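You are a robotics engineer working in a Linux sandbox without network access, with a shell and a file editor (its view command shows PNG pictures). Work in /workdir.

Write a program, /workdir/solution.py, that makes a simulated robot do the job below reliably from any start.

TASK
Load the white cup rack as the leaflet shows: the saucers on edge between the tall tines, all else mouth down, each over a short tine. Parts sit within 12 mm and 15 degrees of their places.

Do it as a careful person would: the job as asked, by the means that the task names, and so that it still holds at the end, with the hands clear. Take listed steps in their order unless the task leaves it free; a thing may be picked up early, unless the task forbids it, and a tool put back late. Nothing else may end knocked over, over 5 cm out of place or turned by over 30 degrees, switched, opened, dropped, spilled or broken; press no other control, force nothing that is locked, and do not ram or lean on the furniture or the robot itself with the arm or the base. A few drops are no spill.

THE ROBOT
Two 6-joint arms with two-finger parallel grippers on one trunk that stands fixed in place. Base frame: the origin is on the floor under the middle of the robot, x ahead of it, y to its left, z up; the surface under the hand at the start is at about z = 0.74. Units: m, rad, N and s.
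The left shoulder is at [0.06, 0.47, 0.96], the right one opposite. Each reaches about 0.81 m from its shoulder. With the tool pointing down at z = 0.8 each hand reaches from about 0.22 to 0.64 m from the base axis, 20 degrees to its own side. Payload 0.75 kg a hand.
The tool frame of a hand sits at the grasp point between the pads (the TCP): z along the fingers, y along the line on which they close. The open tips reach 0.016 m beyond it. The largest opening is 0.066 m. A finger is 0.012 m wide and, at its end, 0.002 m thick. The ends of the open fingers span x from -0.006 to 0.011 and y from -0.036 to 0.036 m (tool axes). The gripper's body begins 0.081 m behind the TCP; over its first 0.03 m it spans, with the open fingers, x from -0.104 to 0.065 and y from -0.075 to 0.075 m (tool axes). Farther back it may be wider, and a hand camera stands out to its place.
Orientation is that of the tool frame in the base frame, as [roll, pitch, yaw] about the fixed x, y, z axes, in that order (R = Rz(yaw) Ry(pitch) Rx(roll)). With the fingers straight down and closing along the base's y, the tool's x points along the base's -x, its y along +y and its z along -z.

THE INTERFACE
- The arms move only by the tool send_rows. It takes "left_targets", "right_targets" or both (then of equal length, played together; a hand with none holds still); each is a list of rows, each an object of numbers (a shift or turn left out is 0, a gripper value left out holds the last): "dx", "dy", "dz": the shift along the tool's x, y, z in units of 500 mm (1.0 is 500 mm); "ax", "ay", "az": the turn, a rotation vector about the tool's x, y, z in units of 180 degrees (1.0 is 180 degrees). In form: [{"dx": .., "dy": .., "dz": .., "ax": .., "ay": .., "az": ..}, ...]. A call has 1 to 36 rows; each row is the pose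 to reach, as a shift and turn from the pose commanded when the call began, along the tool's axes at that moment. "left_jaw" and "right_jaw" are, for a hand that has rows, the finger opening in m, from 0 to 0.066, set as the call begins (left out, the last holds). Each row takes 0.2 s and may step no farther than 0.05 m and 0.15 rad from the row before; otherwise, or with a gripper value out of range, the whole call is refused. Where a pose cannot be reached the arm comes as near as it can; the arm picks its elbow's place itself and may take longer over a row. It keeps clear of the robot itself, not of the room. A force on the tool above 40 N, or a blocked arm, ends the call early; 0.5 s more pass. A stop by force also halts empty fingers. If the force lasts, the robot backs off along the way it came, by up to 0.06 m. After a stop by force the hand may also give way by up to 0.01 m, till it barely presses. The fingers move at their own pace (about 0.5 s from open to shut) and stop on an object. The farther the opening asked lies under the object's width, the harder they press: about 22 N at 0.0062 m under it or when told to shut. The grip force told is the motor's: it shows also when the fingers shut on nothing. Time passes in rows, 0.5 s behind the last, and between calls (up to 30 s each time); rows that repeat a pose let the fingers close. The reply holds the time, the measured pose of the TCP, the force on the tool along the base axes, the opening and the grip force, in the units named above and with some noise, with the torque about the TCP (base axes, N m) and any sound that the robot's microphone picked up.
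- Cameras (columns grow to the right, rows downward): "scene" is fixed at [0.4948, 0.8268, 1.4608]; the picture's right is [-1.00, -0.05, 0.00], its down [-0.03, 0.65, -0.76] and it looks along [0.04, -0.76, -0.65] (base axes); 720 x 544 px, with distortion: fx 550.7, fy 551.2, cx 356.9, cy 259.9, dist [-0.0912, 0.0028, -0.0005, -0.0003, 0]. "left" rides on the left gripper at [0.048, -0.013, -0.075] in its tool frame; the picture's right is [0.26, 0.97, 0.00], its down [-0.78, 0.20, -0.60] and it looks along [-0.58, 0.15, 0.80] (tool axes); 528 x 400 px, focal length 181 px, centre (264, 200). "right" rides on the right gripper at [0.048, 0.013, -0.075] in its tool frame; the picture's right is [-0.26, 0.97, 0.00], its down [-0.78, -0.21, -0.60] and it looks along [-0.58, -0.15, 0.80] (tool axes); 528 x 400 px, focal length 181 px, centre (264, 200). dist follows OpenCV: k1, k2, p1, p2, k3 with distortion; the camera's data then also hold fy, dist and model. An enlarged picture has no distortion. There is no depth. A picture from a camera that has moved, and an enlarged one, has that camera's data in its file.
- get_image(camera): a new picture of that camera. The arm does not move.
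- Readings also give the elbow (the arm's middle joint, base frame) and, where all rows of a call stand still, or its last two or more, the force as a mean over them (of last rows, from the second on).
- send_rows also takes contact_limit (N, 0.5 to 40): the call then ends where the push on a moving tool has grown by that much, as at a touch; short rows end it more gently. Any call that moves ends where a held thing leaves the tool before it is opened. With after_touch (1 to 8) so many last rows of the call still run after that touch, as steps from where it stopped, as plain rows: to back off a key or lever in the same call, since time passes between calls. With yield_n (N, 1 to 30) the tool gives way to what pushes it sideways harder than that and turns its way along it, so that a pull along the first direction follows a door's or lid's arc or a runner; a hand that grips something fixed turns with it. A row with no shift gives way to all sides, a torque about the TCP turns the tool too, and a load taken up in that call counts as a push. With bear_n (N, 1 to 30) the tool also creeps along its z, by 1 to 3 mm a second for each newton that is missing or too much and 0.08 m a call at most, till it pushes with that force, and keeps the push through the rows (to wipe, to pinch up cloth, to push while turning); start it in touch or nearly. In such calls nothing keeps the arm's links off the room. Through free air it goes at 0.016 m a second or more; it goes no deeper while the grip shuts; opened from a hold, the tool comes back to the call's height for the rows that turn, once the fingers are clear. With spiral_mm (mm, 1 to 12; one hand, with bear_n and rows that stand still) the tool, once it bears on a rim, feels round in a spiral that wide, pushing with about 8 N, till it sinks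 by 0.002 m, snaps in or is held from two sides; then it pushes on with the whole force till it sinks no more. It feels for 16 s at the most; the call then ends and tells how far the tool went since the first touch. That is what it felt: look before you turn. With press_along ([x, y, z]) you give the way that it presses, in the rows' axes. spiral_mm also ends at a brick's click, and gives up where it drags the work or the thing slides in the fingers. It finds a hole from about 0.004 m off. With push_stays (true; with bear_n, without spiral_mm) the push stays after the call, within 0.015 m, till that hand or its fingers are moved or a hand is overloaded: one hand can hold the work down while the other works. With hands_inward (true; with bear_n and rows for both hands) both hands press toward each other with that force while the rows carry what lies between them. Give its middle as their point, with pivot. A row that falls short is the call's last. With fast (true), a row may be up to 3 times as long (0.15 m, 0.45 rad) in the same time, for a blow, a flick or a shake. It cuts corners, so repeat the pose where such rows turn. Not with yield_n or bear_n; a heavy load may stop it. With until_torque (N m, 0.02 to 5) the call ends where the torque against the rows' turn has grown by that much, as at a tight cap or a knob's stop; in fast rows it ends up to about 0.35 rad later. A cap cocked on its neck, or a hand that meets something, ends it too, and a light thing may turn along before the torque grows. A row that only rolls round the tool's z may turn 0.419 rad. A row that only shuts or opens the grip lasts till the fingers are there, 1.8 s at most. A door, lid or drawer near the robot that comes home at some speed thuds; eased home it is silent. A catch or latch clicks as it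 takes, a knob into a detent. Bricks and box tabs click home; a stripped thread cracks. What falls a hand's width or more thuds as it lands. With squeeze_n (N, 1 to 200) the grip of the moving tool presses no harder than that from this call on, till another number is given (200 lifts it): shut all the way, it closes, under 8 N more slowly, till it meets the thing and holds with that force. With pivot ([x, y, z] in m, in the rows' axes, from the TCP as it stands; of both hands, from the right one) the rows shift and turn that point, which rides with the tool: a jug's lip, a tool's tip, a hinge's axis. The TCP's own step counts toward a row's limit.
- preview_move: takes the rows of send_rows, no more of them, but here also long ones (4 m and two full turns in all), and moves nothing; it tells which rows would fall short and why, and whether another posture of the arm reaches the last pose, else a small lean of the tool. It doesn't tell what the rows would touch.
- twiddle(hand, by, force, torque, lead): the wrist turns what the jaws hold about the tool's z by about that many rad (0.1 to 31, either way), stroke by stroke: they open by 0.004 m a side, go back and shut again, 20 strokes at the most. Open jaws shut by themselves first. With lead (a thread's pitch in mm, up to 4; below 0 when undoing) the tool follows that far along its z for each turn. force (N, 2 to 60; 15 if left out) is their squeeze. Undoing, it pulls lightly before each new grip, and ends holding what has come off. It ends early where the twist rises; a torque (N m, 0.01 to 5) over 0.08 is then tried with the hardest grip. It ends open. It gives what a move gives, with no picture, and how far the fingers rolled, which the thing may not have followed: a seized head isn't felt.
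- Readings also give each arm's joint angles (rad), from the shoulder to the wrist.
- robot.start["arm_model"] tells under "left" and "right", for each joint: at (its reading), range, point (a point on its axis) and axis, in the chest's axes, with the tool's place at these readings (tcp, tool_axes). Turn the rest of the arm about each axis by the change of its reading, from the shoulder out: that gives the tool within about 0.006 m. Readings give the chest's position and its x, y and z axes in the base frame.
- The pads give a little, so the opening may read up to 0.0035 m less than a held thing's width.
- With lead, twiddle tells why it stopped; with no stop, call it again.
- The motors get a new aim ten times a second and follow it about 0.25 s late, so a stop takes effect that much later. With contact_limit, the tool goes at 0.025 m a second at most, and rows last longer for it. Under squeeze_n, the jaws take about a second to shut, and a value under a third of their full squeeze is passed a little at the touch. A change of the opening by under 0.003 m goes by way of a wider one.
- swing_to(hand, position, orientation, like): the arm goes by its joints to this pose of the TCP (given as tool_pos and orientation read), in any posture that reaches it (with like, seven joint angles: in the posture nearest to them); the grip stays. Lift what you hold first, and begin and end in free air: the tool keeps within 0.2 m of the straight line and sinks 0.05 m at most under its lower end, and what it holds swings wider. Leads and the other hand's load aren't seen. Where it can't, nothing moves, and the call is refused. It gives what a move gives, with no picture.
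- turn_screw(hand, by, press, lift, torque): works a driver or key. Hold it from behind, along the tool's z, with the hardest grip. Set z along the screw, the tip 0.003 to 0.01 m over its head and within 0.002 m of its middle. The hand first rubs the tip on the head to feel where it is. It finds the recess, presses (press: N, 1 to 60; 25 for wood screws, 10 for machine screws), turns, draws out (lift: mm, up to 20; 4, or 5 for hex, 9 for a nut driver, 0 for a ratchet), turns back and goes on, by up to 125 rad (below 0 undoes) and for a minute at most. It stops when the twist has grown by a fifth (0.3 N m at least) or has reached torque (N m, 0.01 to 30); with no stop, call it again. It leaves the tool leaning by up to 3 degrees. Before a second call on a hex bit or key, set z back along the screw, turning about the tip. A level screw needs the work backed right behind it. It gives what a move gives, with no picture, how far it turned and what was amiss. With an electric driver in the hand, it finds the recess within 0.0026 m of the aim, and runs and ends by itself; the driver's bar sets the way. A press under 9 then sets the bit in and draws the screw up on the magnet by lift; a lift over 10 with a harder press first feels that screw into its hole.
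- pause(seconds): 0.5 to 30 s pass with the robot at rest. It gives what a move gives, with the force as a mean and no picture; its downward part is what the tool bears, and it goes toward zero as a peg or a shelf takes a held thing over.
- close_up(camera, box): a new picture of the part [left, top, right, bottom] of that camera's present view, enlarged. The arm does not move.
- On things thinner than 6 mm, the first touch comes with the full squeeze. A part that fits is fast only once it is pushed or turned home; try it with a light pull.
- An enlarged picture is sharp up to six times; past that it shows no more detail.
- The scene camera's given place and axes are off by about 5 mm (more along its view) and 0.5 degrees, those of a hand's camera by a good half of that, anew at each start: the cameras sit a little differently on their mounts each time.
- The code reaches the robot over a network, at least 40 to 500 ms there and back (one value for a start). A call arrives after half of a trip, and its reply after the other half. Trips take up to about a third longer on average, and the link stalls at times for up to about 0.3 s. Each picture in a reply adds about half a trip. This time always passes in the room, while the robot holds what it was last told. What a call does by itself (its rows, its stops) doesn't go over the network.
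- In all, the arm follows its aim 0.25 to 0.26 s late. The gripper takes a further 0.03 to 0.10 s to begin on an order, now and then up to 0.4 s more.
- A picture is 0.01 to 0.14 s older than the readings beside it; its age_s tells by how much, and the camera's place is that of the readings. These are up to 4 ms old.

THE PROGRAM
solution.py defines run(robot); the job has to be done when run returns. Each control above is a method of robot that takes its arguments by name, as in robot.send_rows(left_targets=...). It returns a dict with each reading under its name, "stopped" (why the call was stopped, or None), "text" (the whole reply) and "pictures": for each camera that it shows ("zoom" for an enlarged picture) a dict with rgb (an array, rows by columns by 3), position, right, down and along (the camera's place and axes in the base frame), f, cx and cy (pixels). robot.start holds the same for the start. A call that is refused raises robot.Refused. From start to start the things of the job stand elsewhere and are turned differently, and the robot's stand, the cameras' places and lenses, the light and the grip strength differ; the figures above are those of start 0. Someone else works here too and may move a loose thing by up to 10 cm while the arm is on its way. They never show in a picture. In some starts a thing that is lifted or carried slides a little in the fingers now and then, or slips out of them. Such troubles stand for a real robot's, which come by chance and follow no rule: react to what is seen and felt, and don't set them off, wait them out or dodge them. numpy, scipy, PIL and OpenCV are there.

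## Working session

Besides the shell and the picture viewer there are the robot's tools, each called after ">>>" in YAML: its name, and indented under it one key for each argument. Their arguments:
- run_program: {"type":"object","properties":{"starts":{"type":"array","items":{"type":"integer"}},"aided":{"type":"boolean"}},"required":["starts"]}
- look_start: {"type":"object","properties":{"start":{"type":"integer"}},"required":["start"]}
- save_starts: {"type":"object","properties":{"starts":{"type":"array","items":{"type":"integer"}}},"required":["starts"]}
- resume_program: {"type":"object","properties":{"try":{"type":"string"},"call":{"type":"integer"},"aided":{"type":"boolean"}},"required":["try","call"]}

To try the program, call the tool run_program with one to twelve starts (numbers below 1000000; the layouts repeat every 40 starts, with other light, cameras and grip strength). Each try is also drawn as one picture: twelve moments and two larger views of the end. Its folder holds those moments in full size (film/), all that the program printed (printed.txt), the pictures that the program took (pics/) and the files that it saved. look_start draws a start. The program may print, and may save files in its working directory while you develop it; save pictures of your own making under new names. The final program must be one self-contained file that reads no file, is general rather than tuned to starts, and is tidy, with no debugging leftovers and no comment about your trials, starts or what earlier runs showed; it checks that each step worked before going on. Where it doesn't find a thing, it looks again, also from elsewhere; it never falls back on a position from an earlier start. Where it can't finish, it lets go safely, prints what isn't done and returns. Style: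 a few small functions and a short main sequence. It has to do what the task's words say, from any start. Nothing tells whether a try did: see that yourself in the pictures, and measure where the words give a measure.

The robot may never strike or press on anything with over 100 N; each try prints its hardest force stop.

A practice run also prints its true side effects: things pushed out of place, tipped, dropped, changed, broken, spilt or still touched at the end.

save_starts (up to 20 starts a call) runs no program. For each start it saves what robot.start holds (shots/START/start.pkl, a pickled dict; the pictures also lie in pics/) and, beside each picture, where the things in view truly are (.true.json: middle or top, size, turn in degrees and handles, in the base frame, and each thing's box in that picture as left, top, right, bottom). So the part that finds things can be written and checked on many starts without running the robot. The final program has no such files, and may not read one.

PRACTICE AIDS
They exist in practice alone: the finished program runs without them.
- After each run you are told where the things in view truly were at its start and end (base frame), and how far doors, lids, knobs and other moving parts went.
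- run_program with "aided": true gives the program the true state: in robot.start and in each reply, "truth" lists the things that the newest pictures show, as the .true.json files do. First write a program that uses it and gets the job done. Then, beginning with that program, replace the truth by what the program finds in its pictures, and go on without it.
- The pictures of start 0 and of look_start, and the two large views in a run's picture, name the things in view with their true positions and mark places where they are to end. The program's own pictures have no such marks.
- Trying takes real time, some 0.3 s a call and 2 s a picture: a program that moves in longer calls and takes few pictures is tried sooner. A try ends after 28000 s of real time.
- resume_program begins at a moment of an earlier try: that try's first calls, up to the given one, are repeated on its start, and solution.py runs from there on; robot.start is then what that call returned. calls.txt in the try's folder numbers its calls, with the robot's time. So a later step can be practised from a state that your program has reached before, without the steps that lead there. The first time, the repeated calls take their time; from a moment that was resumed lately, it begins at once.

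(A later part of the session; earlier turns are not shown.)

```bash
cd /workdir && ls src dev bak && wc -l src/*.py && cat src/10_geom.py src/20_view.py src/25_hand.py src/30_arm.py
```

```text
bak:
solution_021.py
src_016
src_020
src_021
src_023

dev:
P.pkl
base.py
data.py
e1.py
e10.py
e11.py
e12.py
e13.py
e14.py
e2.py
e3.py
e4.py
e5.py
e6.py
e7.py
e8.py
e9.py
far.pkl
full.py
kin.py
lib.py
mk.sh
mont.py
plot.py
poses.pkl
poses2.pkl
poses3.pkl
rackfit.py
rec.py
show.py
slides.py
src_v1
stats.py
sub.py
sumr.py
t1.py
t10.py
t11.py
t12.py
t13.py
t14.py
t15.py
t16.py
t17.py
t18.py
t19.py
t2.py
t20.py
t21.py
t22.py
t23.py
t24.py
t25.py
t26.py
t27.py
t28.py
t3.py
t30.py
t31.py
t32.py
t33.py
t34.py
t35.py
t36.py
t37.py
t38.py
t4.py
t40.py
t41.py
t42.py
t43.py
t44.py
t45.py
t46.py
t47.py
t48.py
t49.py
t5.py
t50.py
t51.py
t52.py
t53.py
t54.py
t55.py
t56.py
t57.py
t58.py
t59.py
t6.py
t60.py
t61.py
t62.py
t7.py
t70.py
t71.py
t72.py
t73.py
t74.py
t75.py
t76.py
t77.py
t8.py
t80.py
t81.py
t82.py
t83.py
t84.py
t85.py
t86.py
t9.py

src:
10_geom.py
20_view.py
25_hand.py
30_arm.py
40_rack.py
50_calib.py
52_outline.py
55_things.py
58_fit.py
60_cell.py
70_plan.py
80_moves.py
90_main.py
  137 src/10_geom.py
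   60 src/20_view.py
   30 src/25_hand.py
  185 src/30_arm.py
  103 src/40_rack.py
  105 src/50_calib.py
   82 src/52_outline.py
  148 src/55_things.py
   80 src/58_fit.py
  166 src/60_cell.py
  149 src/70_plan.py
  166 src/80_moves.py
  124 src/90_main.py
 1535 total
"""Load the cup rack: saucers into the slots, cups, glasses and egg cups mouth down over their tines."""
from contextlib import suppress
from copy import copy
from functools import cache
from itertools import product

import cv2
import numpy as np
from scipy.optimize import least_squares
from scipy.spatial import cKDTree
from scipy.spatial.transform import Rotation

X, Y, Z = np.eye(3)


class Trouble(Exception):
    """A step did not work."""


# ---------------------------------------------------------------- geometry; most of it works on stacks, too

def length(v):
    return np.linalg.norm(v, axis=-1)


def unit(v):
    return np.asarray(v) / length(v)[..., None]


def turn(vector):
    """Rotation matrix of a rotation vector."""
    vector = np.array(vector, float)
    return Rotation.from_rotvec(vector.reshape(-1, 3)).as_matrix().reshape(vector.shape + (3,))


def turn_of(matrix):
    return Rotation.from_matrix(matrix).as_rotvec()


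def angle(a, b):
    return np.arccos(np.clip((unit(a) * unit(b)).sum(-1), -1, 1))


def pose(rotation, position=(0, 0, 0)):
    out = np.zeros(np.broadcast_shapes(np.shape(rotation)[:-2], np.shape(position)[:-1]) + (4, 4))
    out[..., :3, :3], out[..., :3, 3], out[..., 3, 3] = rotation, position, 1
    return out


def spun(axis, angles):
    """Poses turned about an axis."""
    return pose(turn(np.multiply.outer(angles, axis)))


def small(six):
    """Pose of a shift and a rotation vector."""
    return pose(turn(six[..., 3:]), six[..., :3])


def frame(position, z, y):
    """Pose with the given z axis and its y axis as near to y as can be."""
    z, y = np.broadcast_arrays(unit(z), y)
    x = unit(np.cross(y, z))
    return pose(np.stack([x, np.cross(z, x), z], -1), position)


def moved(by):
    return pose(np.eye(3), by)


def shifted(where, by):
    return pose(where[..., :3, :3], where[..., :3, 3] + by)


def backed(tool, by):
    """A tool pose drawn back along its fingers."""
    return shifted(tool, -by * tool[..., :3, 2])


def apply(where, points):
    origin = where[..., :3, 3] if np.ndim(points) == 1 else where[..., None, :3, 3]
    return np.asarray(points) @ np.swapaxes(where[..., :3, :3], -1, -2) + origin


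def inverse(where):
    return np.linalg.inv(where)


def between(a, b, step, step_turn):
    """Evenly spaced poses from a (left out) to b."""
    shift, spin = b[:3, 3] - a[:3, 3], turn_of(b[:3, :3] @ a[:3, :3].T)
    count = int(np.ceil(max(length(shift) / step, length(spin) / step_turn, 1)))
    share = np.arange(1, count + 1)[:, None] / count
    return pose(turn(spin * share) @ a[:3, :3], a[:3, 3] + shift * share)


def pairs(a, b):
    """Each pose of a times each of b."""
    return (np.reshape(a, (-1, 1, 4, 4)) @ np.reshape(b, (1, -1, 4, 4))).reshape(-1, 4, 4)


def grid(*values):
    return np.array(list(product(*values)), float)


def shortfall(value, wanted):
    """A cost that is 0 from the wanted value up and 1 at a value of 0."""
    return np.maximum(0, 1 - value / wanted) ** 2


def descend(cost, rounds, count=80):
    """Six numbers of about the size 1 that cost least. Each round, a cloud of trials moves toward its best members."""
    random, middle, spread = np.random.default_rng(0), np.zeros((1, 6)), 0.4 * np.eye(6)
    for each in rounds:
        steps = random.multivariate_normal(np.zeros(6), spread, count)
        best = steps[np.argsort(cost(middle + steps, each))[:12]]
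        middle, spread = middle + best.mean(0), 0.3 * spread + 0.7 * best.T @ best / len(best)
    return middle


def circle(count):
    return np.arange(count) * 2 * np.pi / count


def ring(count):
    """Unit vectors round the z axis."""
    return np.column_stack([np.cos(circle(count)), np.sin(circle(count)), np.zeros(count)])


def segment(a, b, spacing):
    return np.linspace(a, b, int(length(np.subtract(b, a)) / spacing) + 2)


def box(low, high, spacing):
    """Points on the faces of a box."""
    points = grid(*(segment([a], [b], spacing)[:, 0] for a, b in zip(low, high)))
    return points[(np.isclose(points, low) | np.isclose(points, high)).any(1)]

# ---------------------------------------------------------------- pictures

class View:
    """A hand camera's picture and its pose: `told` as read, `pose` as believed."""

    def __init__(self, picture):
        self.rgb = picture["rgb"]
        self.focal, self.centre = picture["f"], np.array([picture["cx"], picture["cy"]])
        self.told = self.pose = frame(picture["position"], picture["along"], picture["down"])
        self.hidden, self.layers = np.zeros(self.rgb.shape[:2], bool), {}

    @property
    def eye(self):
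        return self.pose[:3, 3]

    def without(self, parts):
        """This view, the pixels that some convex parts may cover marked as hidden."""
        mask, view = self.hidden.astype(np.uint8), copy(self)
        for part in parts:
            part = part[(part - self.eye) @ self.pose[:3, 2] > 0.012]
            if len(part) > 2:
                hull = cv2.convexHull(self.project(part).round().astype(np.int32))
                cv2.fillConvexPoly(mask, hull, 1)
                cv2.polylines(mask, [hull], True, 1, int(self.focal / 30))
        view.hidden, view.layers = mask > 0, {}
        return view

    def project(self, points, camera=None):
        """Pixels of points; those behind the camera fall far outside the picture."""
        local = apply(inverse(self.pose if camera is None else camera), points)
        return self.centre + self.focal * local[..., :2] / np.maximum(local[..., 2:], 1e-4)

    def on_plane(self, pixels, height):
        """Where the rays of these pixels meet a level plane."""
        rays = np.column_stack([(pixels - self.centre) / self.focal, np.ones(len(pixels))]) @ self.pose[:3, :3].T
        return self.eye + rays * (height - self.eye[2]) / np.minimum(rays[:, 2:], -1e-3)

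    def shows(self, points):
        """Which of these points lie in the picture and clear of the hands."""
        return sample(np.float32(self.hidden), self.project(points)[None])[0] == 0

    def holds(self, pixels, margin=2):
        return ((pixels > margin) & (pixels < np.array(self.rgb.shape[1::-1]) - 1 - margin)).all(-1)

    def scale(self, points):
        """Pixels per metre at these points."""
        return self.focal / np.maximum((points - self.eye) @ self.pose[:3, 2], 0.02)

    def chroma(self, blur):
        """Logarithms of the red, green and blue layers."""
        return np.moveaxis(np.log(cv2.GaussianBlur(self.rgb.astype(np.float32), (0, 0), blur) + 8), 2, 0)


def sample(layers, pixels):
    """Values of a picture's layers at a table of pixels; NaN outside the picture."""
    parts = np.array_split(np.clip(pixels, -9, 9999).astype(np.float32), len(pixels) // 30000 + 1)
    values = np.vstack([cv2.remap(layers, part, None, cv2.INTER_LINEAR, borderValue=[np.nan] * 3) for part in parts])
    return values.reshape(pixels.shape[:2] + layers.shape[2:])


# ---------------------------------------------------------------- the gripper's shape

OPEN = 0.066
PAD = np.array([0.0025, 0, 0.008])  # middle of the pads in the tool's frame
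FINGER = np.array([[16, -3, 8, 0, 2.5], [0, -6, 11, 0.5, 9], [-20, -13, 17, 2, 19], [-40, -22, 27, 3, 29],
                   [-50, -26, 31, 4, 30], [-76, -19, 22, 6, 28]]) / 1000  # z, x from and to, y inside and outside
BODY_BOXES = np.array([[[-22, -77, -102], [24, 77, -77]], [[24, -26, -94], [58, 26, -73]],
                       [[-36, -24, -230], [24, 24, -102]], [[-111, -22, -142], [-36, 22, -96]]]) / 1000


@cache
def body_points(spacing):
    return [box(low, high, spacing) for low, high in BODY_BOXES]


@cache
def finger_points():
    """Points on the surface of a finger whose inner face lies at y = 0."""
    points = []
    for z in np.r_[np.arange(0.016, -0.03, -0.005), np.arange(-0.036, -0.077, -0.008)]:
        left, right, inner, outer = (np.interp(-z, -FINGER[:, 0], column) for column in FINGER.T[1:])
        corners = np.array([[left, inner, z], [right, inner, z], [right, outer, z], [left, outer, z]])
        points += [segment(a, b, 0.007)[1:] for a, b in zip(corners, np.roll(corners, 1, 0))]
    return np.vstack(points)


def gripper(opening, spacing=0.013):
    """Points on each of the gripper's convex parts, the fingers first."""
    return [(finger_points() + Y * opening / 2) * [1, side, 1] for side in (1, -1)] + body_points(spacing)

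# ---------------------------------------------------------------- arms

UPPER_ARM, FOREARM, HAND, ELBOW_BEND = 0.30594, 0.3, 0.1997, 0.1974
STRETCH = 0.605  # the wrist goes no farther from the shoulder
PLAY = np.array([0.002, 0.0, 0.0075, 0.003, 0.004, 0.003])  # by which friction holds each joint back
FOREARM_POINTS = box([-0.03, -0.04, -FOREARM], [0.03, 0.04, 0.02], 0.03)
NIMBLE = np.array([1, 0, 1, 1, 1, 1])
BLOCKED = 0.007  # a hand that stays farther from its goal, and gets no nearer, has met something
JOINT_STEP = np.array([0.06, 0.06, 0.08, 0.12, 0.12, 0.13])


class Arm:
    """One arm. Its poses are true ones: the joint readings corrected by the calibrated offsets."""

    def __init__(self, robot, side, both):
        self.robot, self.side, self.sign, self.both = robot, side, 1 if side == "left" else -1, both
        model = robot.start["arm_model"][side]
        self.shoulder = np.add(robot.start["chest position"], model["point"][1])
        self.range = np.delete(model["range"], 2, 0)
        self.limits = self.range + [0.12, -0.12]
        self.limits[1, 1] = self.range[1, 1] + 0.02  # the arm's weight takes the shoulder all the way down
        self.limits[2, 0], self.limits[4] = 0.42, (0.25, 1.9)  # neither a straight elbow nor a straight wrist
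        self.offset, self.load = np.zeros(6), None
        self.read(robot.start)
        self.start_anew(astray=False)
        self.wide = View(robot.start["pictures"][side])
        self.told_mount = self.mount = inverse(self.forward(self.reading)) @ self.wide.told

    def wrist(self, q):
        waist = shifted(spun(Z, -self.sign * q[..., 0]), self.shoulder)
        elbow = waist @ spun(Y, q[..., 1] + ELBOW_BEND) @ moved(UPPER_ARM * Z)
        return elbow @ spun(Y, q[..., 2] - ELBOW_BEND) @ moved(FOREARM * Z) @ spun(Z, -self.sign * q[..., 3])

    def forward(self, q):
        """Tool pose at these joint angles."""
        return backed(self.wrist(q) @ spun(Y, q[..., 4]) @ spun(Z, -self.sign * q[..., 5]), -HAND)

    def points(self, q, opening, load=None):
        """Points on the gripper, the thing in it and the forearm at these joint angles."""
        hand = np.vstack(gripper(opening) + ([apply(load.grip, load.kind.surface)] if load else []))
        return np.concatenate([apply(self.forward(q), hand), apply(self.wrist(q), FOREARM_POINTS)], -2)

    def solve(self, tool):
        """Joint angles for a tool pose, the elbow up and the wrist bent the usual way."""
        wrist = backed(tool, HAND)[..., :3, 3] - self.shoulder
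        far, slope = np.minimum(length(wrist), STRETCH), angle(wrist, Z)
        heading = np.arctan2(wrist[..., 1], wrist[..., 0])
        upper = slope - np.arccos(np.clip((UPPER_ARM ** 2 + far ** 2 - FOREARM ** 2) / (2 * UPPER_ARM * far), -1, 1))
        lower = slope + np.arccos(np.clip((FOREARM ** 2 + far ** 2 - UPPER_ARM ** 2) / (2 * FOREARM * far), -1, 1))
        m = spun(Y, -lower) @ spun(Z, -heading) @ tool
        return np.stack([-self.sign * heading, upper - ELBOW_BEND, lower - upper + ELBOW_BEND,
                         -self.sign * np.arctan2(m[..., 1, 2], m[..., 0, 2]), np.arccos(m[..., 2, 2].clip(-1, 1)),
                         -self.sign * np.arctan2(m[..., 2, 1], -m[..., 2, 0])], -1)

    def ease(self, *tools):
        """By how much the joints keep off their limits on a short way through these poses; below 0 if they do not."""
        q = np.array([self.solve(tool) for tool in tools])
        room = np.minimum(q - self.limits[:, 0], self.limits[:, 1] - q).min((0, -1))
        return np.where(np.ptp(q, axis=0).max(-1) < 1.5, room, -1)

    def read(self, reply):
        self.reply, self.width = reply, reply[self.side + "_width"]
        self.reading = np.delete(reply[self.side + "_joint angles"], 2)

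    def start_anew(self, astray):
        """Take the present posture for the commanded one; `astray` tells that this is only a guess."""
        self.wish, self.aim, self.way, self.trim = self.joints, self.reading.copy(), np.zeros(6), np.zeros(6)
        self.astray = astray

    def confirm_aim(self):
        """Name the commanded pose outright, so that the robot and this program agree on it again."""
        tool = self.forward(self.aim)
        with suppress(self.robot.Refused):
            self.robot.swing_to(hand=self.side, position=tool[:3, 3].tolist(), like=np.insert(self.aim, 2, 0).tolist(),
                                orientation=Rotation.from_matrix(tool[:3, :3]).as_euler("xyz").tolist())
            self.astray = False

    @property
    def joints(self):
        return self.reading + self.offset

    @property
    def pose(self):
        return self.forward(self.joints)

    def lead(self, q):
        """The command that brings the joints to q: it leads them on their present way, most when lifting."""
        reach = length((self.forward(q)[:3, 3] - self.shoulder)[:2])
        aim = q - self.offset + self.trim + PLAY * self.way
        aim[1:3] += [-0.009 - 0.06 * reach if self.way[1] < 0 else -0.006, -0.005]
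        aim[2] = max(aim[2], 0.3)
        return aim.clip(*(self.range + [0.003, -0.003]).T)

    def follow(self, path, jaw=None, shoulder=None):
        """Send the arm along these true joint angles; `shoulder` is a command for that joint to keep."""
        poses, last = [self.forward(self.aim)], self.joints
        for q in path:
            moving = np.abs(q - last) > 0.004
            self.way, last = np.where(moving, np.sign(q - last), self.way), np.where(moving, q, last)
            self.wish, self.aim = q, self.lead(q)
            self.aim[1] = self.aim[1] if shoulder is None else shoulder
            poses += list(between(poses[-1], self.forward(self.aim), 0.048, 0.145))
        self.send(poses + poses[-1:], jaw)

    def send(self, poses, jaw=None):
        """Command these poses; the first is the one commanded last."""
        for first in range(0, len(poses) - 1, 36):
            steps = inverse(poses[first]) @ poses[first + 1:first + 37]
            rows = [dict(zip(("dx", "dy", "dz", "ax", "ay", "az"), row))
                    for row in np.column_stack([steps[:, :3, 3] / 0.5, turn_of(steps[:, :3, :3]) / np.pi]).tolist()]
            order = {self.side + "_targets": rows} | ({} if jaw is None else {self.side + "_jaw": float(jaw)})
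            try:
                reply = self.robot.send_rows(**order)
            except self.robot.Refused as refusal:
                reply = self.reply | {"stopped": str(refusal)}
            for arm in self.both:
                arm.read(reply)
            if reply["stopped"] or "out of reach" in reply["text"]:
                for arm in self.both if reply["stopped"] else [self]:
                    arm.start_anew(astray=True)
                raise Trouble(f"the {self.side} arm did not finish a move: {reply['stopped'] or 'out of reach'}")

    def line(self, *goals):
        """Move the tool straight from pose to pose."""
        legs = [between(start, goal, 0.015, 0.06) for start, goal in zip((self.pose, *goals), goals)]
        self.follow(self.solve(np.vstack(legs)))

    def swing(self, *postures, jaw=None):
        """Move joint by joint through these postures."""
        self.trim = np.zeros(6)
        self.follow(joint_path(self.joints, *postures), jaw)

    def miss(self, goal):
        return goal[:3, 3] - self.pose[:3, 3]

    def settle(self, goal, within):
        """Correct what is left of a move, with all joints but the sticky shoulder; False if the hand is held back."""
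        def misses(change):
            tool = self.forward(self.joints + NIMBLE * change)
            return np.r_[tool[:3, 3] - goal[:3, 3], 0.05 * turn_of(tool[:3, :3] @ goal[:3, :3].T), 0.02 * change]

        for patience in (1, 1, 1, 2, 2):
            before, shoulder = self.miss(goal), self.aim[1]
            if length(before / within) < patience:
                break
            self.trim += 0.7 * NIMBLE * (self.wish - self.joints).clip(-0.03, 0.03)
            self.follow([self.joints + NIMBLE * least_squares(misses, np.zeros(6), max_nfev=5).x], shoulder=shoulder)
            left = self.miss(goal) @ unit(before)
            if left > BLOCKED and left > 0.8 * length(before):
                return False
        return length(self.miss(goal)) < 2 * BLOCKED

    def jaw(self, opening, rest=4):
        self.send([self.forward(self.aim)] * (rest + 1), opening)

    def camera(self, view, offset=None, mount=None):
        """True pose of the hand's camera when a picture was taken."""
        q = self.solve(view.told @ inverse(self.told_mount))
        return self.forward(q + (self.offset if offset is None else offset)) @ (self.mount if mount is None else mount)

    def look(self, at=None):
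        """A picture of the hand's camera; enlarged to the part that shows some points, if these are given."""
        if at is None:
            view = View(self.robot.get_image(camera=self.side)["pictures"][self.side])
        else:
            pixels, full = self.wide.project(at, self.pose @ self.mount), np.array(self.wide.rgb.shape[1::-1])
            size = full * np.clip((np.ptp(pixels, axis=0) / full).max(), 0.25, 0.7)
            corner = np.clip((pixels.min(0) + pixels.max(0) - size) / 2, 0, full - size)
            reply = self.robot.close_up(camera=self.side, box=np.r_[corner, corner + size].tolist())
            view = View(reply["pictures"]["zoom"])
        view.pose = self.camera(view)
        return view.without([apply(view.pose @ inverse(self.mount), part) for part in gripper(self.width)[:3]])


def both_arms(robot):
    arms = []
    arms += [Arm(robot, side, arms) for side in ("left", "right")]
    return arms


def joint_path(*postures):
    """Small, even steps of the joints from the first posture (left out) through the others."""
    return np.vstack([np.linspace(a, b, int(np.abs((b - a) / JOINT_STEP).max()) + 2)[1:]
                      for a, b in zip(postures, postures[1:])])
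```

```bash
cd /workdir && cat src/40_rack.py src/50_calib.py src/52_outline.py src/55_things.py
```

```text
# ---------------------------------------------------------------- the rack as a measuring rule

MAT, WIRE = 0.748, 0.004  # the mat's height; a wire's thickness
HANDLE = np.array([-0.1415, 0, 0.056])
SLOTS = 12.5 + 45 * np.arange(4)


def rack_points(wires, spacing):
    """Points along wires given by their ends in millimetres, and the wires' directions there."""
    lines = [segment(a, b, spacing) for a, b in np.array(wires) / 1000]
    return np.vstack(lines), np.vstack([[unit(line[-1] - line[0])] * len(line) for line in lines])


FLOOR = [((16.5 * i, -175, 6), (16.5 * i, 175, 6)) for i in range(-8, 9)]
FLOOR += [((-130, 45.5 * i, 2), (130, 45.5 * i, 2)) for i in range(-4, 5)]
RIMS = [((-134, y, z), (134, y, z)) for y in (-186.3, 186.3) for z in (28, 52)]
RIMS += [((x, -180, z), (x, 180, z)) for x in (-140.2, 140.2) for z in (28, 52)]
TALL_TINES = [((x, y + side, 30), (x, y + side, 86)) for x in (49.5, 99) for y in SLOTS for side in (-10.1, 10.1)]
SHORT_TINES = [((x, y, 6), (x, y, 43)) for x in (-99, -33, 33, 99) for y in (-142, -65, 53.5, 141.5) if min(x, y) < 0]
RAILS = [((x, -5, 22), (x, 165, 22)) for x in (39, 110)] + [((-140, -68, 59), (-140, 68, 59))]
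WIRES, WIRE_WAYS = rack_points(FLOOR + RIMS + TALL_TINES, 0.0085)
RACK = rack_points(FLOOR + RIMS + TALL_TINES + SHORT_TINES + RAILS, 0.004)[0]


def match_wires(view, camera, search):
    """Wire points seen within `search` metres of where a camera at that pose in the rack's frame expects them.

    Gives their indices, their pixels, the wires' normals in the picture and the wires' widths there."""
    pixels = view.project(WIRES, camera)
    index = np.flatnonzero(view.holds(pixels, 4))
    if not len(index):
        return [], None, None, None
    points, pixels = WIRES[index], pixels[index]
    sideways = unit(np.cross(WIRE_WAYS[index], points - camera[:3, 3]))
    normals = unit(view.project(points + WIRE_WAYS[index] * 1e-3, camera) - pixels + 1e-9)[:, ::-1] * [1, -1]
    widths = np.abs(((view.project(points + sideways * WIRE, camera) - pixels) * normals).sum(1))[:, None]
    steps = np.linspace(-1, 1, 41) * search / WIRE * widths
    white = view.rgb.min(2).astype(np.float32)
    left, *core, right = [sample(white, pixels[:, None] + normals[:, None] * (steps + o)[..., None])
                          for o in (-np.maximum(0.9 * widths, 2), -0.3 * widths, 0.3 * widths,
                                    np.maximum(0.9 * widths, 2))]
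    ridge = np.nan_to_num(np.mean(core, 0) - (left + right) / 2)
    rows, best = np.arange(len(index)), ridge.argmax(1)
    clear = (ridge - 0.2 * np.minimum(left, right) - 0.6 * np.abs(left - right))[rows, best] > 6
    good = clear & (best > 0) & (best < 40)
    return index[good], (pixels + normals * steps[rows, best][:, None])[good], normals[good], widths[good, 0]


def fit_rack(view, camera, searches=(0.006, 0.004, 0.0025)):
    """Refine a camera's pose in the rack's frame; also gives how many wire points agree."""
    for search in searches:
        index, pixels, normals, widths = match_wires(view, camera, search)
        if len(index) < 40:
            return camera, 0

        def misses(d):
            off = ((view.project(WIRES[index], camera @ small(d)) - pixels) * normals).sum(1)
            return np.r_[off * WIRE / widths, 0.1 * d[:3]] * 1000

        fit = least_squares(misses, np.zeros(6), loss="cauchy", f_scale=150 * search, x_scale=0.01, max_nfev=10)
        camera = camera @ small(fit.x)
    return camera, (np.abs(fit.fun[:-3]) < 0.8).sum()


def handle_blobs(view):
    """Pixels of the largest blue patches, the bluest first; one of them may be the rack's handle."""
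    red, green, blue = view.chroma(0.7)
    for level in (0.6, 0.42, 0.25):
        mask = (blue - red > level) & (blue - green > level / 2) & (blue > 3.8)
        _, labels, stats, _ = cv2.connectedComponentsWithStats(mask.astype(np.uint8))
        largest = 1 + np.argsort(-stats[1:, cv2.CC_STAT_AREA])[:3]
        yield from (np.argwhere(labels == i)[:, ::-1] for i in largest if stats[i, cv2.CC_STAT_AREA] > 40)


def rack_by_handle(view, blob):
    """Rough pose of the rack if this patch is its handle, else None."""
    points = view.on_plane(blob, MAT + HANDLE[2])
    _, _, (along, across) = np.linalg.svd(points[:, :2] - points[:, :2].mean(0), full_matrices=False)
    span = points[:, :2] @ along
    if not 0.1 < np.ptp(span) < 0.19:
        return None
    middle = along * (span.min() + span.max()) / 2 + across * np.median(points[:, :2] @ across)
    return frame(np.r_[middle, MAT + HANDLE[2]], Z, np.r_[along * np.sign(along[1]), 0]) @ moved(-HANDLE)


def lock_rack(view):
    """The camera's pose in the rack's frame, sought round the handle; and how many wire points agree."""
    lines = cv2.morphologyEx(view.rgb.min(2), cv2.MORPH_TOPHAT, np.ones((9, 9), np.uint8)).clip(0, 80)
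    lines = lines.astype(np.float32)
    lines = cv2.GaussianBlur(lines, (0, 0), 1.0) - 0.8 * cv2.GaussianBlur(lines, (0, 0), 5)
    trials = grid(*[np.linspace(-1, 1, 9)] * 4) * [0.1, 0.1, 0.06, 0.12]
    spins, fits = turn(trials[:, :3]), [(None, 0)]
    for rack in (rack_by_handle(view, blob) for blob in handle_blobs(view)):
        if rack is None or max(agreed for _, agreed in fits) > 300:
            continue
        camera = inverse(rack) @ view.pose
        seen = (WIRES[::5] - HANDLE) @ spins + (HANDLE - camera[:3, 3]) * (1 + trials[:, 3, None, None])
        score = np.nansum(sample(lines, view.project(seen, pose(camera[:3, :3]))), 1)
        for best in np.argsort(-score)[:3]:
            place = HANDLE + spins[best] @ (camera[:3, 3] - HANDLE) * (1 + trials[best, 3])
            fits.append(fit_rack(view, pose(spins[best] @ camera[:3, :3], place), (0.008, 0.006, 0.004, 0.0025)))
    return max(fits, key=lambda fit: fit[1])

# ---------------------------------------------------------------- calibration

MARKS = grid((-0.12, 0.12), (-0.16, 0.16), [0.02])
DOUBT = np.r_[[0.05] * 6, 0.003, 0.003, 0.008, [0.006] * 3]  # of the joints' offsets and the camera's mount


def rack_in(view, camera, height=MAT):
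    """The pose of the rack, standing level, that a camera's pose in the rack's frame implies."""
    rack = view.pose @ inverse(camera)
    return pose(turn(turn_of(rack[:3, :3])[2] * Z), np.r_[rack[:2, 3], height])


def alike(rack, other):
    return length(apply(rack, MARKS) - apply(other, MARKS)).max() < 0.005


def resting(arm):
    return frame([0.3, arm.sign * 0.4, 1.06], -Z, Y)


def gazes(arm, target, distances, slopes):
    """Reachable tool poses from which the camera sees a point clear of its own fingers."""
    distance, slope, around, roll = grid(distances, np.radians(slopes), circle(16), circle(12)).T
    eyes = shifted(spun(Z, around) @ spun(Y, -np.pi / 2 - slope) @ spun(Z, roll), target)
    tools = backed(eyes, distance[:, None]) @ spun(Y, 0.1) @ moved(-arm.mount[:3, 3])
    return tools[arm.ease(tools) > 0.1]


def most_varied(postures, count):
    """Some of the postures, as far apart as can be."""
    scaled = postures / (postures.std(0) + 0.05)
    chosen = [length(scaled - scaled.mean(0)).argmin()]
    while len(chosen) < count:
        chosen.append(length(scaled[:, None] - scaled[chosen]).min(1).argmax())
    return sorted(postures[chosen], key=lambda q: q[5])


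def fit_arms(arms, rack, sights):
    """Fit both arms' offsets, their cameras' mounts and the rack's place to each arm's (view, camera in rack).

    Gives the rack's pose and how many of each arm's views agree with the fit."""
    def unpack(x):
        own = {arm: (d[:6], arm.told_mount @ small(d[6:])) for arm, d in zip(arms, x[:24].reshape(2, 12) * DOUBT)}
        return own, pose(turn(x[27] * Z), [x[24], x[25], MAT + 0.003 * x[26]])

    def misses(x):
        own, place = unpack(x)
        racks = [arm.forward(joints[arm] + own[arm][0]) @ own[arm][1] @ seen[arm] for arm in arms]
        return [(apply(inverse(place) @ each, MARKS) - MARKS) * 1000 for each in racks]

    if min(len(each) for each in sights.values()) < 3:
        return rack, [0, 0]
    joints = {arm: arm.solve([view.told for view, _ in sights[arm]] @ inverse(arm.told_mount)) for arm in arms}
    seen = {arm: inverse([camera for _, camera in sights[arm]]) for arm in arms}
    x = np.r_[np.zeros(24), rack[:2, 3], 0, turn_of(rack[:3, :3])[2]]
    for tolerance in (8, 3, 1.5):
        x = least_squares(lambda x: np.r_[np.vstack(misses(x)).ravel(), 0.7 * x[:24], x[26]], x, loss="cauchy",
                          f_scale=tolerance, x_scale="jac", max_nfev=12).x
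    own, rack = unpack(x)
    for arm in arms:
        arm.offset, arm.mount = own[arm]
    return rack, [(np.abs(each).max((1, 2)) < 4).sum() for each in misses(x)]


def find_rack(arms):
    """Look for the rack from one place after another; gives its rough pose."""
    for (x, y, z), arm in product([(0.31, 0.1, 1.07), (0.42, 0.2, 1.06), (0.36, 0.3, 1.15)], arms):
        arm.swing(arm.solve(frame([x, arm.sign * y, z], -Z, Y)))
        view = arm.look()
        arm.swing(arm.solve(resting(arm)))
        camera, agreed = lock_rack(view)
        if agreed > 250:
            return rack_in(view, camera)
    raise Trouble("the rack was not found")


def look_round(arm, rack, count):
    """Pictures of the rack from many postures, all well above the table."""
    tools = gazes(arm, apply(rack, [-0.04, 0, 0]), (0.32, 0.39, 0.46), (35, 50, 65, 80))
    views = []
    for posture in most_varied(arm.solve(tools[(tools[:, 2, 3] > 0.99) & (tools[:, 1, 3] > -0.35)]), count):
        arm.swing(posture)
        views.append(arm.look())
    arm.swing(arm.solve(resting(arm)))
    return views


def calibrate(arms):
    """Learn how the arms truly stand by looking at the rack; gives the rack's pose and the pictures."""
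    for arm in arms:
        arm.swing(arm.solve(resting(arm)), jaw=OPEN)
        arm.confirm_aim()
    rack = find_rack(arms)
    for count in (12, 18, 24):
        views = {arm: look_round(arm, rack, count) for arm in arms}
        for sight in (lambda view: lock_rack(view), lambda view: fit_rack(view, inverse(rack) @ view.pose)):
            fits = {arm: [(view, *sight(view)) for view in views[arm]] for arm in arms}
            rack, agreeing = fit_arms(arms, rack, {arm: [fit[:2] for fit in fits[arm] if fit[2] > 250] for arm in arms})
            for arm in arms:
                for view in views[arm]:
                    view.pose = arm.camera(view)
        if min(agreeing) >= 8:
            return rack, sum(views.values(), [])
    raise Trouble("the arms could not be calibrated on the rack")

# ---------------------------------------------------------------- colours and outlines

FINE = 0.004  # a search that reaches no farther from an outline looks at it closely


def teal(red, green, blue):
    return [(0.6 * green + 0.4 * blue - red).clip(-0.05, 0.55) / 0.25]


def yellow(red, green, blue):
    return [(0.3 * red + 0.7 * green - blue).clip(0.3, 1.4) / 0.4]


def edgy(*layers):
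    """How clear an edge runs through a pixel, as a vector at twice the angle of its normal."""
    slopes = sum((cv2.Sobel(layer, -1, 1, 0) + 1j * cv2.Sobel(layer, -1, 0, 1)) ** 2 for layer in layers) / 192
    slopes /= 0.5 * np.abs(slopes) + cv2.GaussianBlur(np.abs(slopes), (0, 0), 3) + 0.015 ** 2
    return [slopes.real, slopes.imag]


def white(red, green, blue):
    return [np.minimum(red, blue) / 0.4]


def glassy(red, green, blue):
    """The glass's faint tint as it shows on grey and on wood, and how much like wood a pixel is."""
    on_grey = green - 0.6 * red - 0.4 * blue
    gaudy = cv2.dilate(np.uint8(on_grey > 0.22), np.ones((7, 7))) > 0
    return np.where(gaudy, np.nan, [on_grey / 0.03, (0.5 * green + 0.25 * blue - red) / 0.08, red - blue])


def paper(red, green, blue):
    return [cv2.morphologyEx(blue, cv2.MORPH_CLOSE, np.ones((5, 5))) / 0.3]


def tint(view, colour, blur):
    """Layers that tell how much each pixel has of a colour, in units of a clear contrast."""
    if (colour, blur) not in view.layers:
        layers = np.dstack(colour(*view.chroma(0.6)))
        known = np.float32(~view.hidden & np.isfinite(layers[..., 0]))[..., None]
        soft = cv2.GaussianBlur(np.dstack([np.nan_to_num(layers) * known, known]).astype(np.float32), (0, 0), blur)
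        view.layers[colour, blur] = soft[..., :-1] / np.where(soft[..., -1:] > 0.7, soft[..., -1:], np.nan)
    return view.layers[colour, blur]


def samples(reach):
    return 24 if reach > FINE else 48


class Outline:
    """Evenly spaced pixels round a convex body at each of some poses, and the outward normals there."""

    def __init__(self, view, hull, poses, reach):
        self.view, self.reach, self.scale = view, reach, view.scale(poses[:, :3, 3])[:, None, None]
        self.blur = np.clip(round(0.3 * reach * np.median(self.scale)), 0.6, 6)
        count, pixels = samples(reach), view.project(apply(poses, hull)).astype(np.float32)
        outmost = (np.float32(ring(count * 2 // 3)[:, :2]) @ pixels.swapaxes(1, 2)).argmax(2)
        corners = np.take_along_axis(pixels, np.c_[outmost, outmost[:, 0]][..., None], 1)
        way = np.cumsum(length(np.diff(corners, axis=1, prepend=corners[:, :1])) + 1e-3, 1, float)
        rows = 2 * np.arange(len(poses))[:, None]
        points = np.interp(rows + np.arange(count) / count, (rows + way / way[:, -1:]).flat, (corners @ [1, 1j]).flat)
        normals = np.exp(1j * np.angle(np.roll(points, -1, 1) - np.roll(points, 1, 1))) * -1j
        self.pixels, self.normals = (np.stack([each.real, each.imag], -1) for each in (points, normals))

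    def beside(self, colour, by):
        """A colour's layers so many metres outside the outline; inside it, if that is below 0."""
        pixels = self.pixels + np.sign(by) * self.normals * np.maximum(abs(by) * self.scale, 0.8)
        return np.moveaxis(sample(tint(self.view, colour, self.blur), pixels), 2, 0)

    def contrast(self, colour, inside=1, outside=1):
        """How much more of a colour there is inside than outside, looking no farther than so many metres."""
        return (self.beside(colour, -min(self.reach, inside)) - self.beside(colour, min(self.reach, outside)))[0]

    def edge(self):
        """How much more of an edge of any colours runs along it than beside it."""
        ridge = self.beside(edgy, 0) - (self.beside(edgy, -self.reach) + self.beside(edgy, self.reach)) / 2
        return np.hypot(1, self.blur) * ((ridge[0] - 1j * ridge[1]) * (self.normals @ [1, 1j]) ** 2).real

    def faces(self, directions):
        """Which of its bits face this way in the picture."""
        return (self.normals * directions[:, None]).sum(2) > 0

# ---------------------------------------------------------------- the things

SLOPE = 0.215  # of a saucer's rim


class Leaflet:
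    """The board that leans behind the rack; its frame lies at the middle of its foot."""
    hull = apply(spun(Y, 0.495), grid([0], (-0.21, 0.21), (0, 0.303)))
    surface = apply(spun(Y, 0.495), box([0, -0.21, 0], [0.012, 0.21, 0.303], 0.006))

    @staticmethod
    def votes(view, poses, reach):
        return Outline(view, Leaflet.hull, poses, reach).contrast(paper)


class Kind:
    """A sort of thing, round about the z axis of its frame, which points from its middle to its mouth.

    `grips` are tool poses in that frame and `grip_costs` tell how poor they are. `places` are its poses in the rack,
    `way_in` the shifts from a place through which it is lowered there, `leeway` the angles by which it may be askew
    then. `rests` are the ways in which it may stand or lie: poses, by how much these may be turned, and how likely
    that is. From a fitness of `seen` up it counts as found."""

    def __init__(self, name, colour, profile, places, pads, costs):
        self.name, self.colour, self.places = name, colour, places
        self.radii, self.heights = np.array(profile).T / 1000
        self.radius, self.height = self.radii.max(), np.ptp(self.heights)
        self.hull = np.vstack([ring(24) * r + Z * h for r, h in zip(self.radii, self.heights)])
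        corners = np.column_stack([np.r_[0, self.radii, 0], np.pad(self.heights, 1, "edge")])
        section = np.vstack([segment(a, b, 0.006)[1:] for a, b in zip(corners, corners[1:])])
        self.surface = np.vstack([ring(int(r / 0.0009) + 1) * r + Z * h for r, h in section])
        self.grips, self.grip_costs = pairs(pads, spun(Z, [0, np.pi]) @ moved(-PAD)), np.repeat(costs, 2)

    def set_down(self, poses):
        """These poses, raised till the thing rests on the plane z = 0."""
        return shifted(poses, np.outer(-apply(poses, self.hull)[..., 2].min(1), Z))


class Beaker(Kind):
    """Held across its body, from any side and at one of three heights."""
    step, opening, narrowest, seen, leeway = 0.01, OPEN, 0.025, 0.3, [0]
    rests = [(spun(Y, [0]), 0, 0.04), (spun(Y, [np.pi]), 0, -0.02)] + [
        (spun(Z, headings) @ spun(Y, 1.47), 0.3 * Z, 0) for headings in circle(12).reshape(4, 3)]
    way_in = [(0, 0, 0.075), (0, 0, 0.03), (0, 0, 0.001)]

    def __init__(self, name, colour, profile, heights, tines):
        places = [frame([x / 1000, y / 1000, 0.008 + profile[-1][1] / 1000], -Z, Y) for x, y in tines]
        slant, height = grid(np.linspace(0, np.pi, 13), heights).T
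        pads = frame(np.outer(height / 1000, Z), -Z, Y) @ spun(Y, slant)
        beyond = (heights[1] - height) * np.cos(slant)
        super().__init__(name, colour, profile, places, pads, 0.3 * (height != heights[1]) + 0.05 * beyond.clip(0))
        self.release = 2 * self.radius + 0.004

    def contrast(self, outline):
        return outline.contrast(self.colour)

    def votes(self, view, poses, reach):
        outline = Outline(view, self.hull, poses, reach)
        return np.hstack([self.contrast(outline)] + ([outline.edge()] if reach <= FINE else []))

    def well_held(self, width, grip):
        return abs(width - 2 * np.interp(apply(inverse(grip), PAD)[2], self.heights, self.radii) - 0.001) < 0.006

    @staticmethod
    def seated(grips):
        """Poses in the tool's frame as the fingers set them: in their middle and square to them."""
        return frame(grips[..., :3, 3] * (X + Z), grips[..., :3, 2] * (X + Z), grips[..., :3, 1])


class Glass(Beaker):
    """Its hollow shows through it, above a thick foot."""
    seen = 0.42
    hollow = np.vstack([ring(24) * 0.0145 - 0.0195 * Z, ring(24) * 0.021 + 0.03 * Z])

    def votes(self, view, poses, reach):
        inner = [self.contrast(Outline(view, self.hollow, poses, reach))] if reach <= FINE else []
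        return np.hstack([super().votes(view, poses, reach), *inner])

    def contrast(self, outline):
        inside, outside = outline.beside(glassy, -outline.reach), outline.beside(glassy, outline.reach)
        on_grey, on_wood, woodier = inside - outside
        return np.where((outside[2] > 0.37) & (woodier > -0.4), on_wood, on_grey)


class Saucer(Kind):
    """Pinched at its sloping rim. It is white but for the rim's edge and a band round its well."""
    step, opening, narrowest, release, seen, leeway = 0.005, 0.022, 0.002, 0.016, 0.3, [0, -0.09, 0.09]
    well, foot = ring(24) * 0.0445 + 0.0043 * Z, ring(24) * 0.025 - 0.007 * Z
    rests = [(spun(Z, [0, -0.2, 0.2]) @ spun(X, np.pi / 2), 0.07, 0)]
    way_in = [(0, 0.006, 0.09), (0, 0.006, 0.058), (0, -0.002, 0.046), (0, -0.002, 0.025), (0, 0, 0.001)]
    pinch = frame([0.041, 0, 0.0016], [-1, 0, -SLOPE], Z)

    def __init__(self):
        slant = np.radians(np.arange(-45, 46, 15))
        super().__init__("saucer", teal, [(30, -7), (57.5, 4), (57.5, 7)],
                         [frame([0.0743, y / 1000, 0.069], -Y, X) for y in SLOTS], self.pinch @ spun(Y, slant),
                         1.5 * slant ** 2)

    def votes(self, view, poses, reach):
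        middle, axis = poses[:, :3, 3], poses[:, :3, 2]
        sight = unit(view.eye - middle - 0.007 * axis)
        front = (sight * axis).sum(1, keepdims=True)
        near = view.project(middle + 0.1 * (sight - front * axis)) - view.project(middle)
        rim, whole, inner = (Outline(view, hull, poses, reach) for hull in (
            self.hull[24:], self.hull, self.well if np.median(front) > 0 else self.foot))
        votes = [(2 * rim.contrast(teal, inside=0.0015), rim.faces(near) | (front > 0.1)),
                 (-inner.contrast(teal, outside=0.003), front > 0.25)]
        if reach > FINE:
            votes += [(whole.contrast(white), ~whole.faces(near) & (front < 0))]
        else:
            votes += [(whole.edge(), True), (inner.edge(), front < -0.5)]
        return np.hstack([np.where(shown, vote, np.nan) for vote, shown in votes])

    def set_down(self, poses):
        return shifted(super().set_down(poses), 0.005 * Z)  # the stand holds it off the mat

    def well_held(self, width, grip):
        return 0.003 < width < 0.0053  # on the foot the fingers stay farther apart

    @staticmethod
    def seated(grips):
        """Poses in the tool's frame as the fingers set them: the rim's slope flat between the pads."""
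        inward, up = (grips[..., :3, 3] - PAD) * (X + Z), np.sign(grips[..., 1:2, 2]) * Y
        return frame(PAD + inward + 0.0068 * up, up - SLOPE * unit(inward), grips[..., :3, 1])


SAUCER = Saucer()
CUP = Beaker("espresso cup", teal, [(21, -27), (25.5, 0), (27.5, 27)], (-10, 2, 14), grid((-33, -99), (53.5, 141.5)))
GLASS = Glass("shot glass", glassy, [(16.8, -30), (23, 30)], (-13, 0, 13), grid((99, 33), (-65, -142)))
EGG_CUP = Beaker("egg cup", yellow, [(18.4, -22), (23.4, 22)], (-8, 1, 10), grid((-33, -99), (-65, -142)))
NEIGHBOURS = {SAUCER: [CUP], GLASS: [EGG_CUP]}
KINDS = SAUCER, CUP, GLASS, EGG_CUP  # in the leaflet's order


class Thing:
    """One thing: its pose, and its pose in the tool's frame while it is held."""

    def __init__(self, kind, where, seen):
        self.kind, self.pose, self.seen, self.grip, self.loaded = kind, where, seen, None, False

    @property
    def middle(self):
        return self.pose[:3, 3]

    @property
    def underside(self):
        return apply(self.pose, self.kind.hull)[:, 2].min()
```

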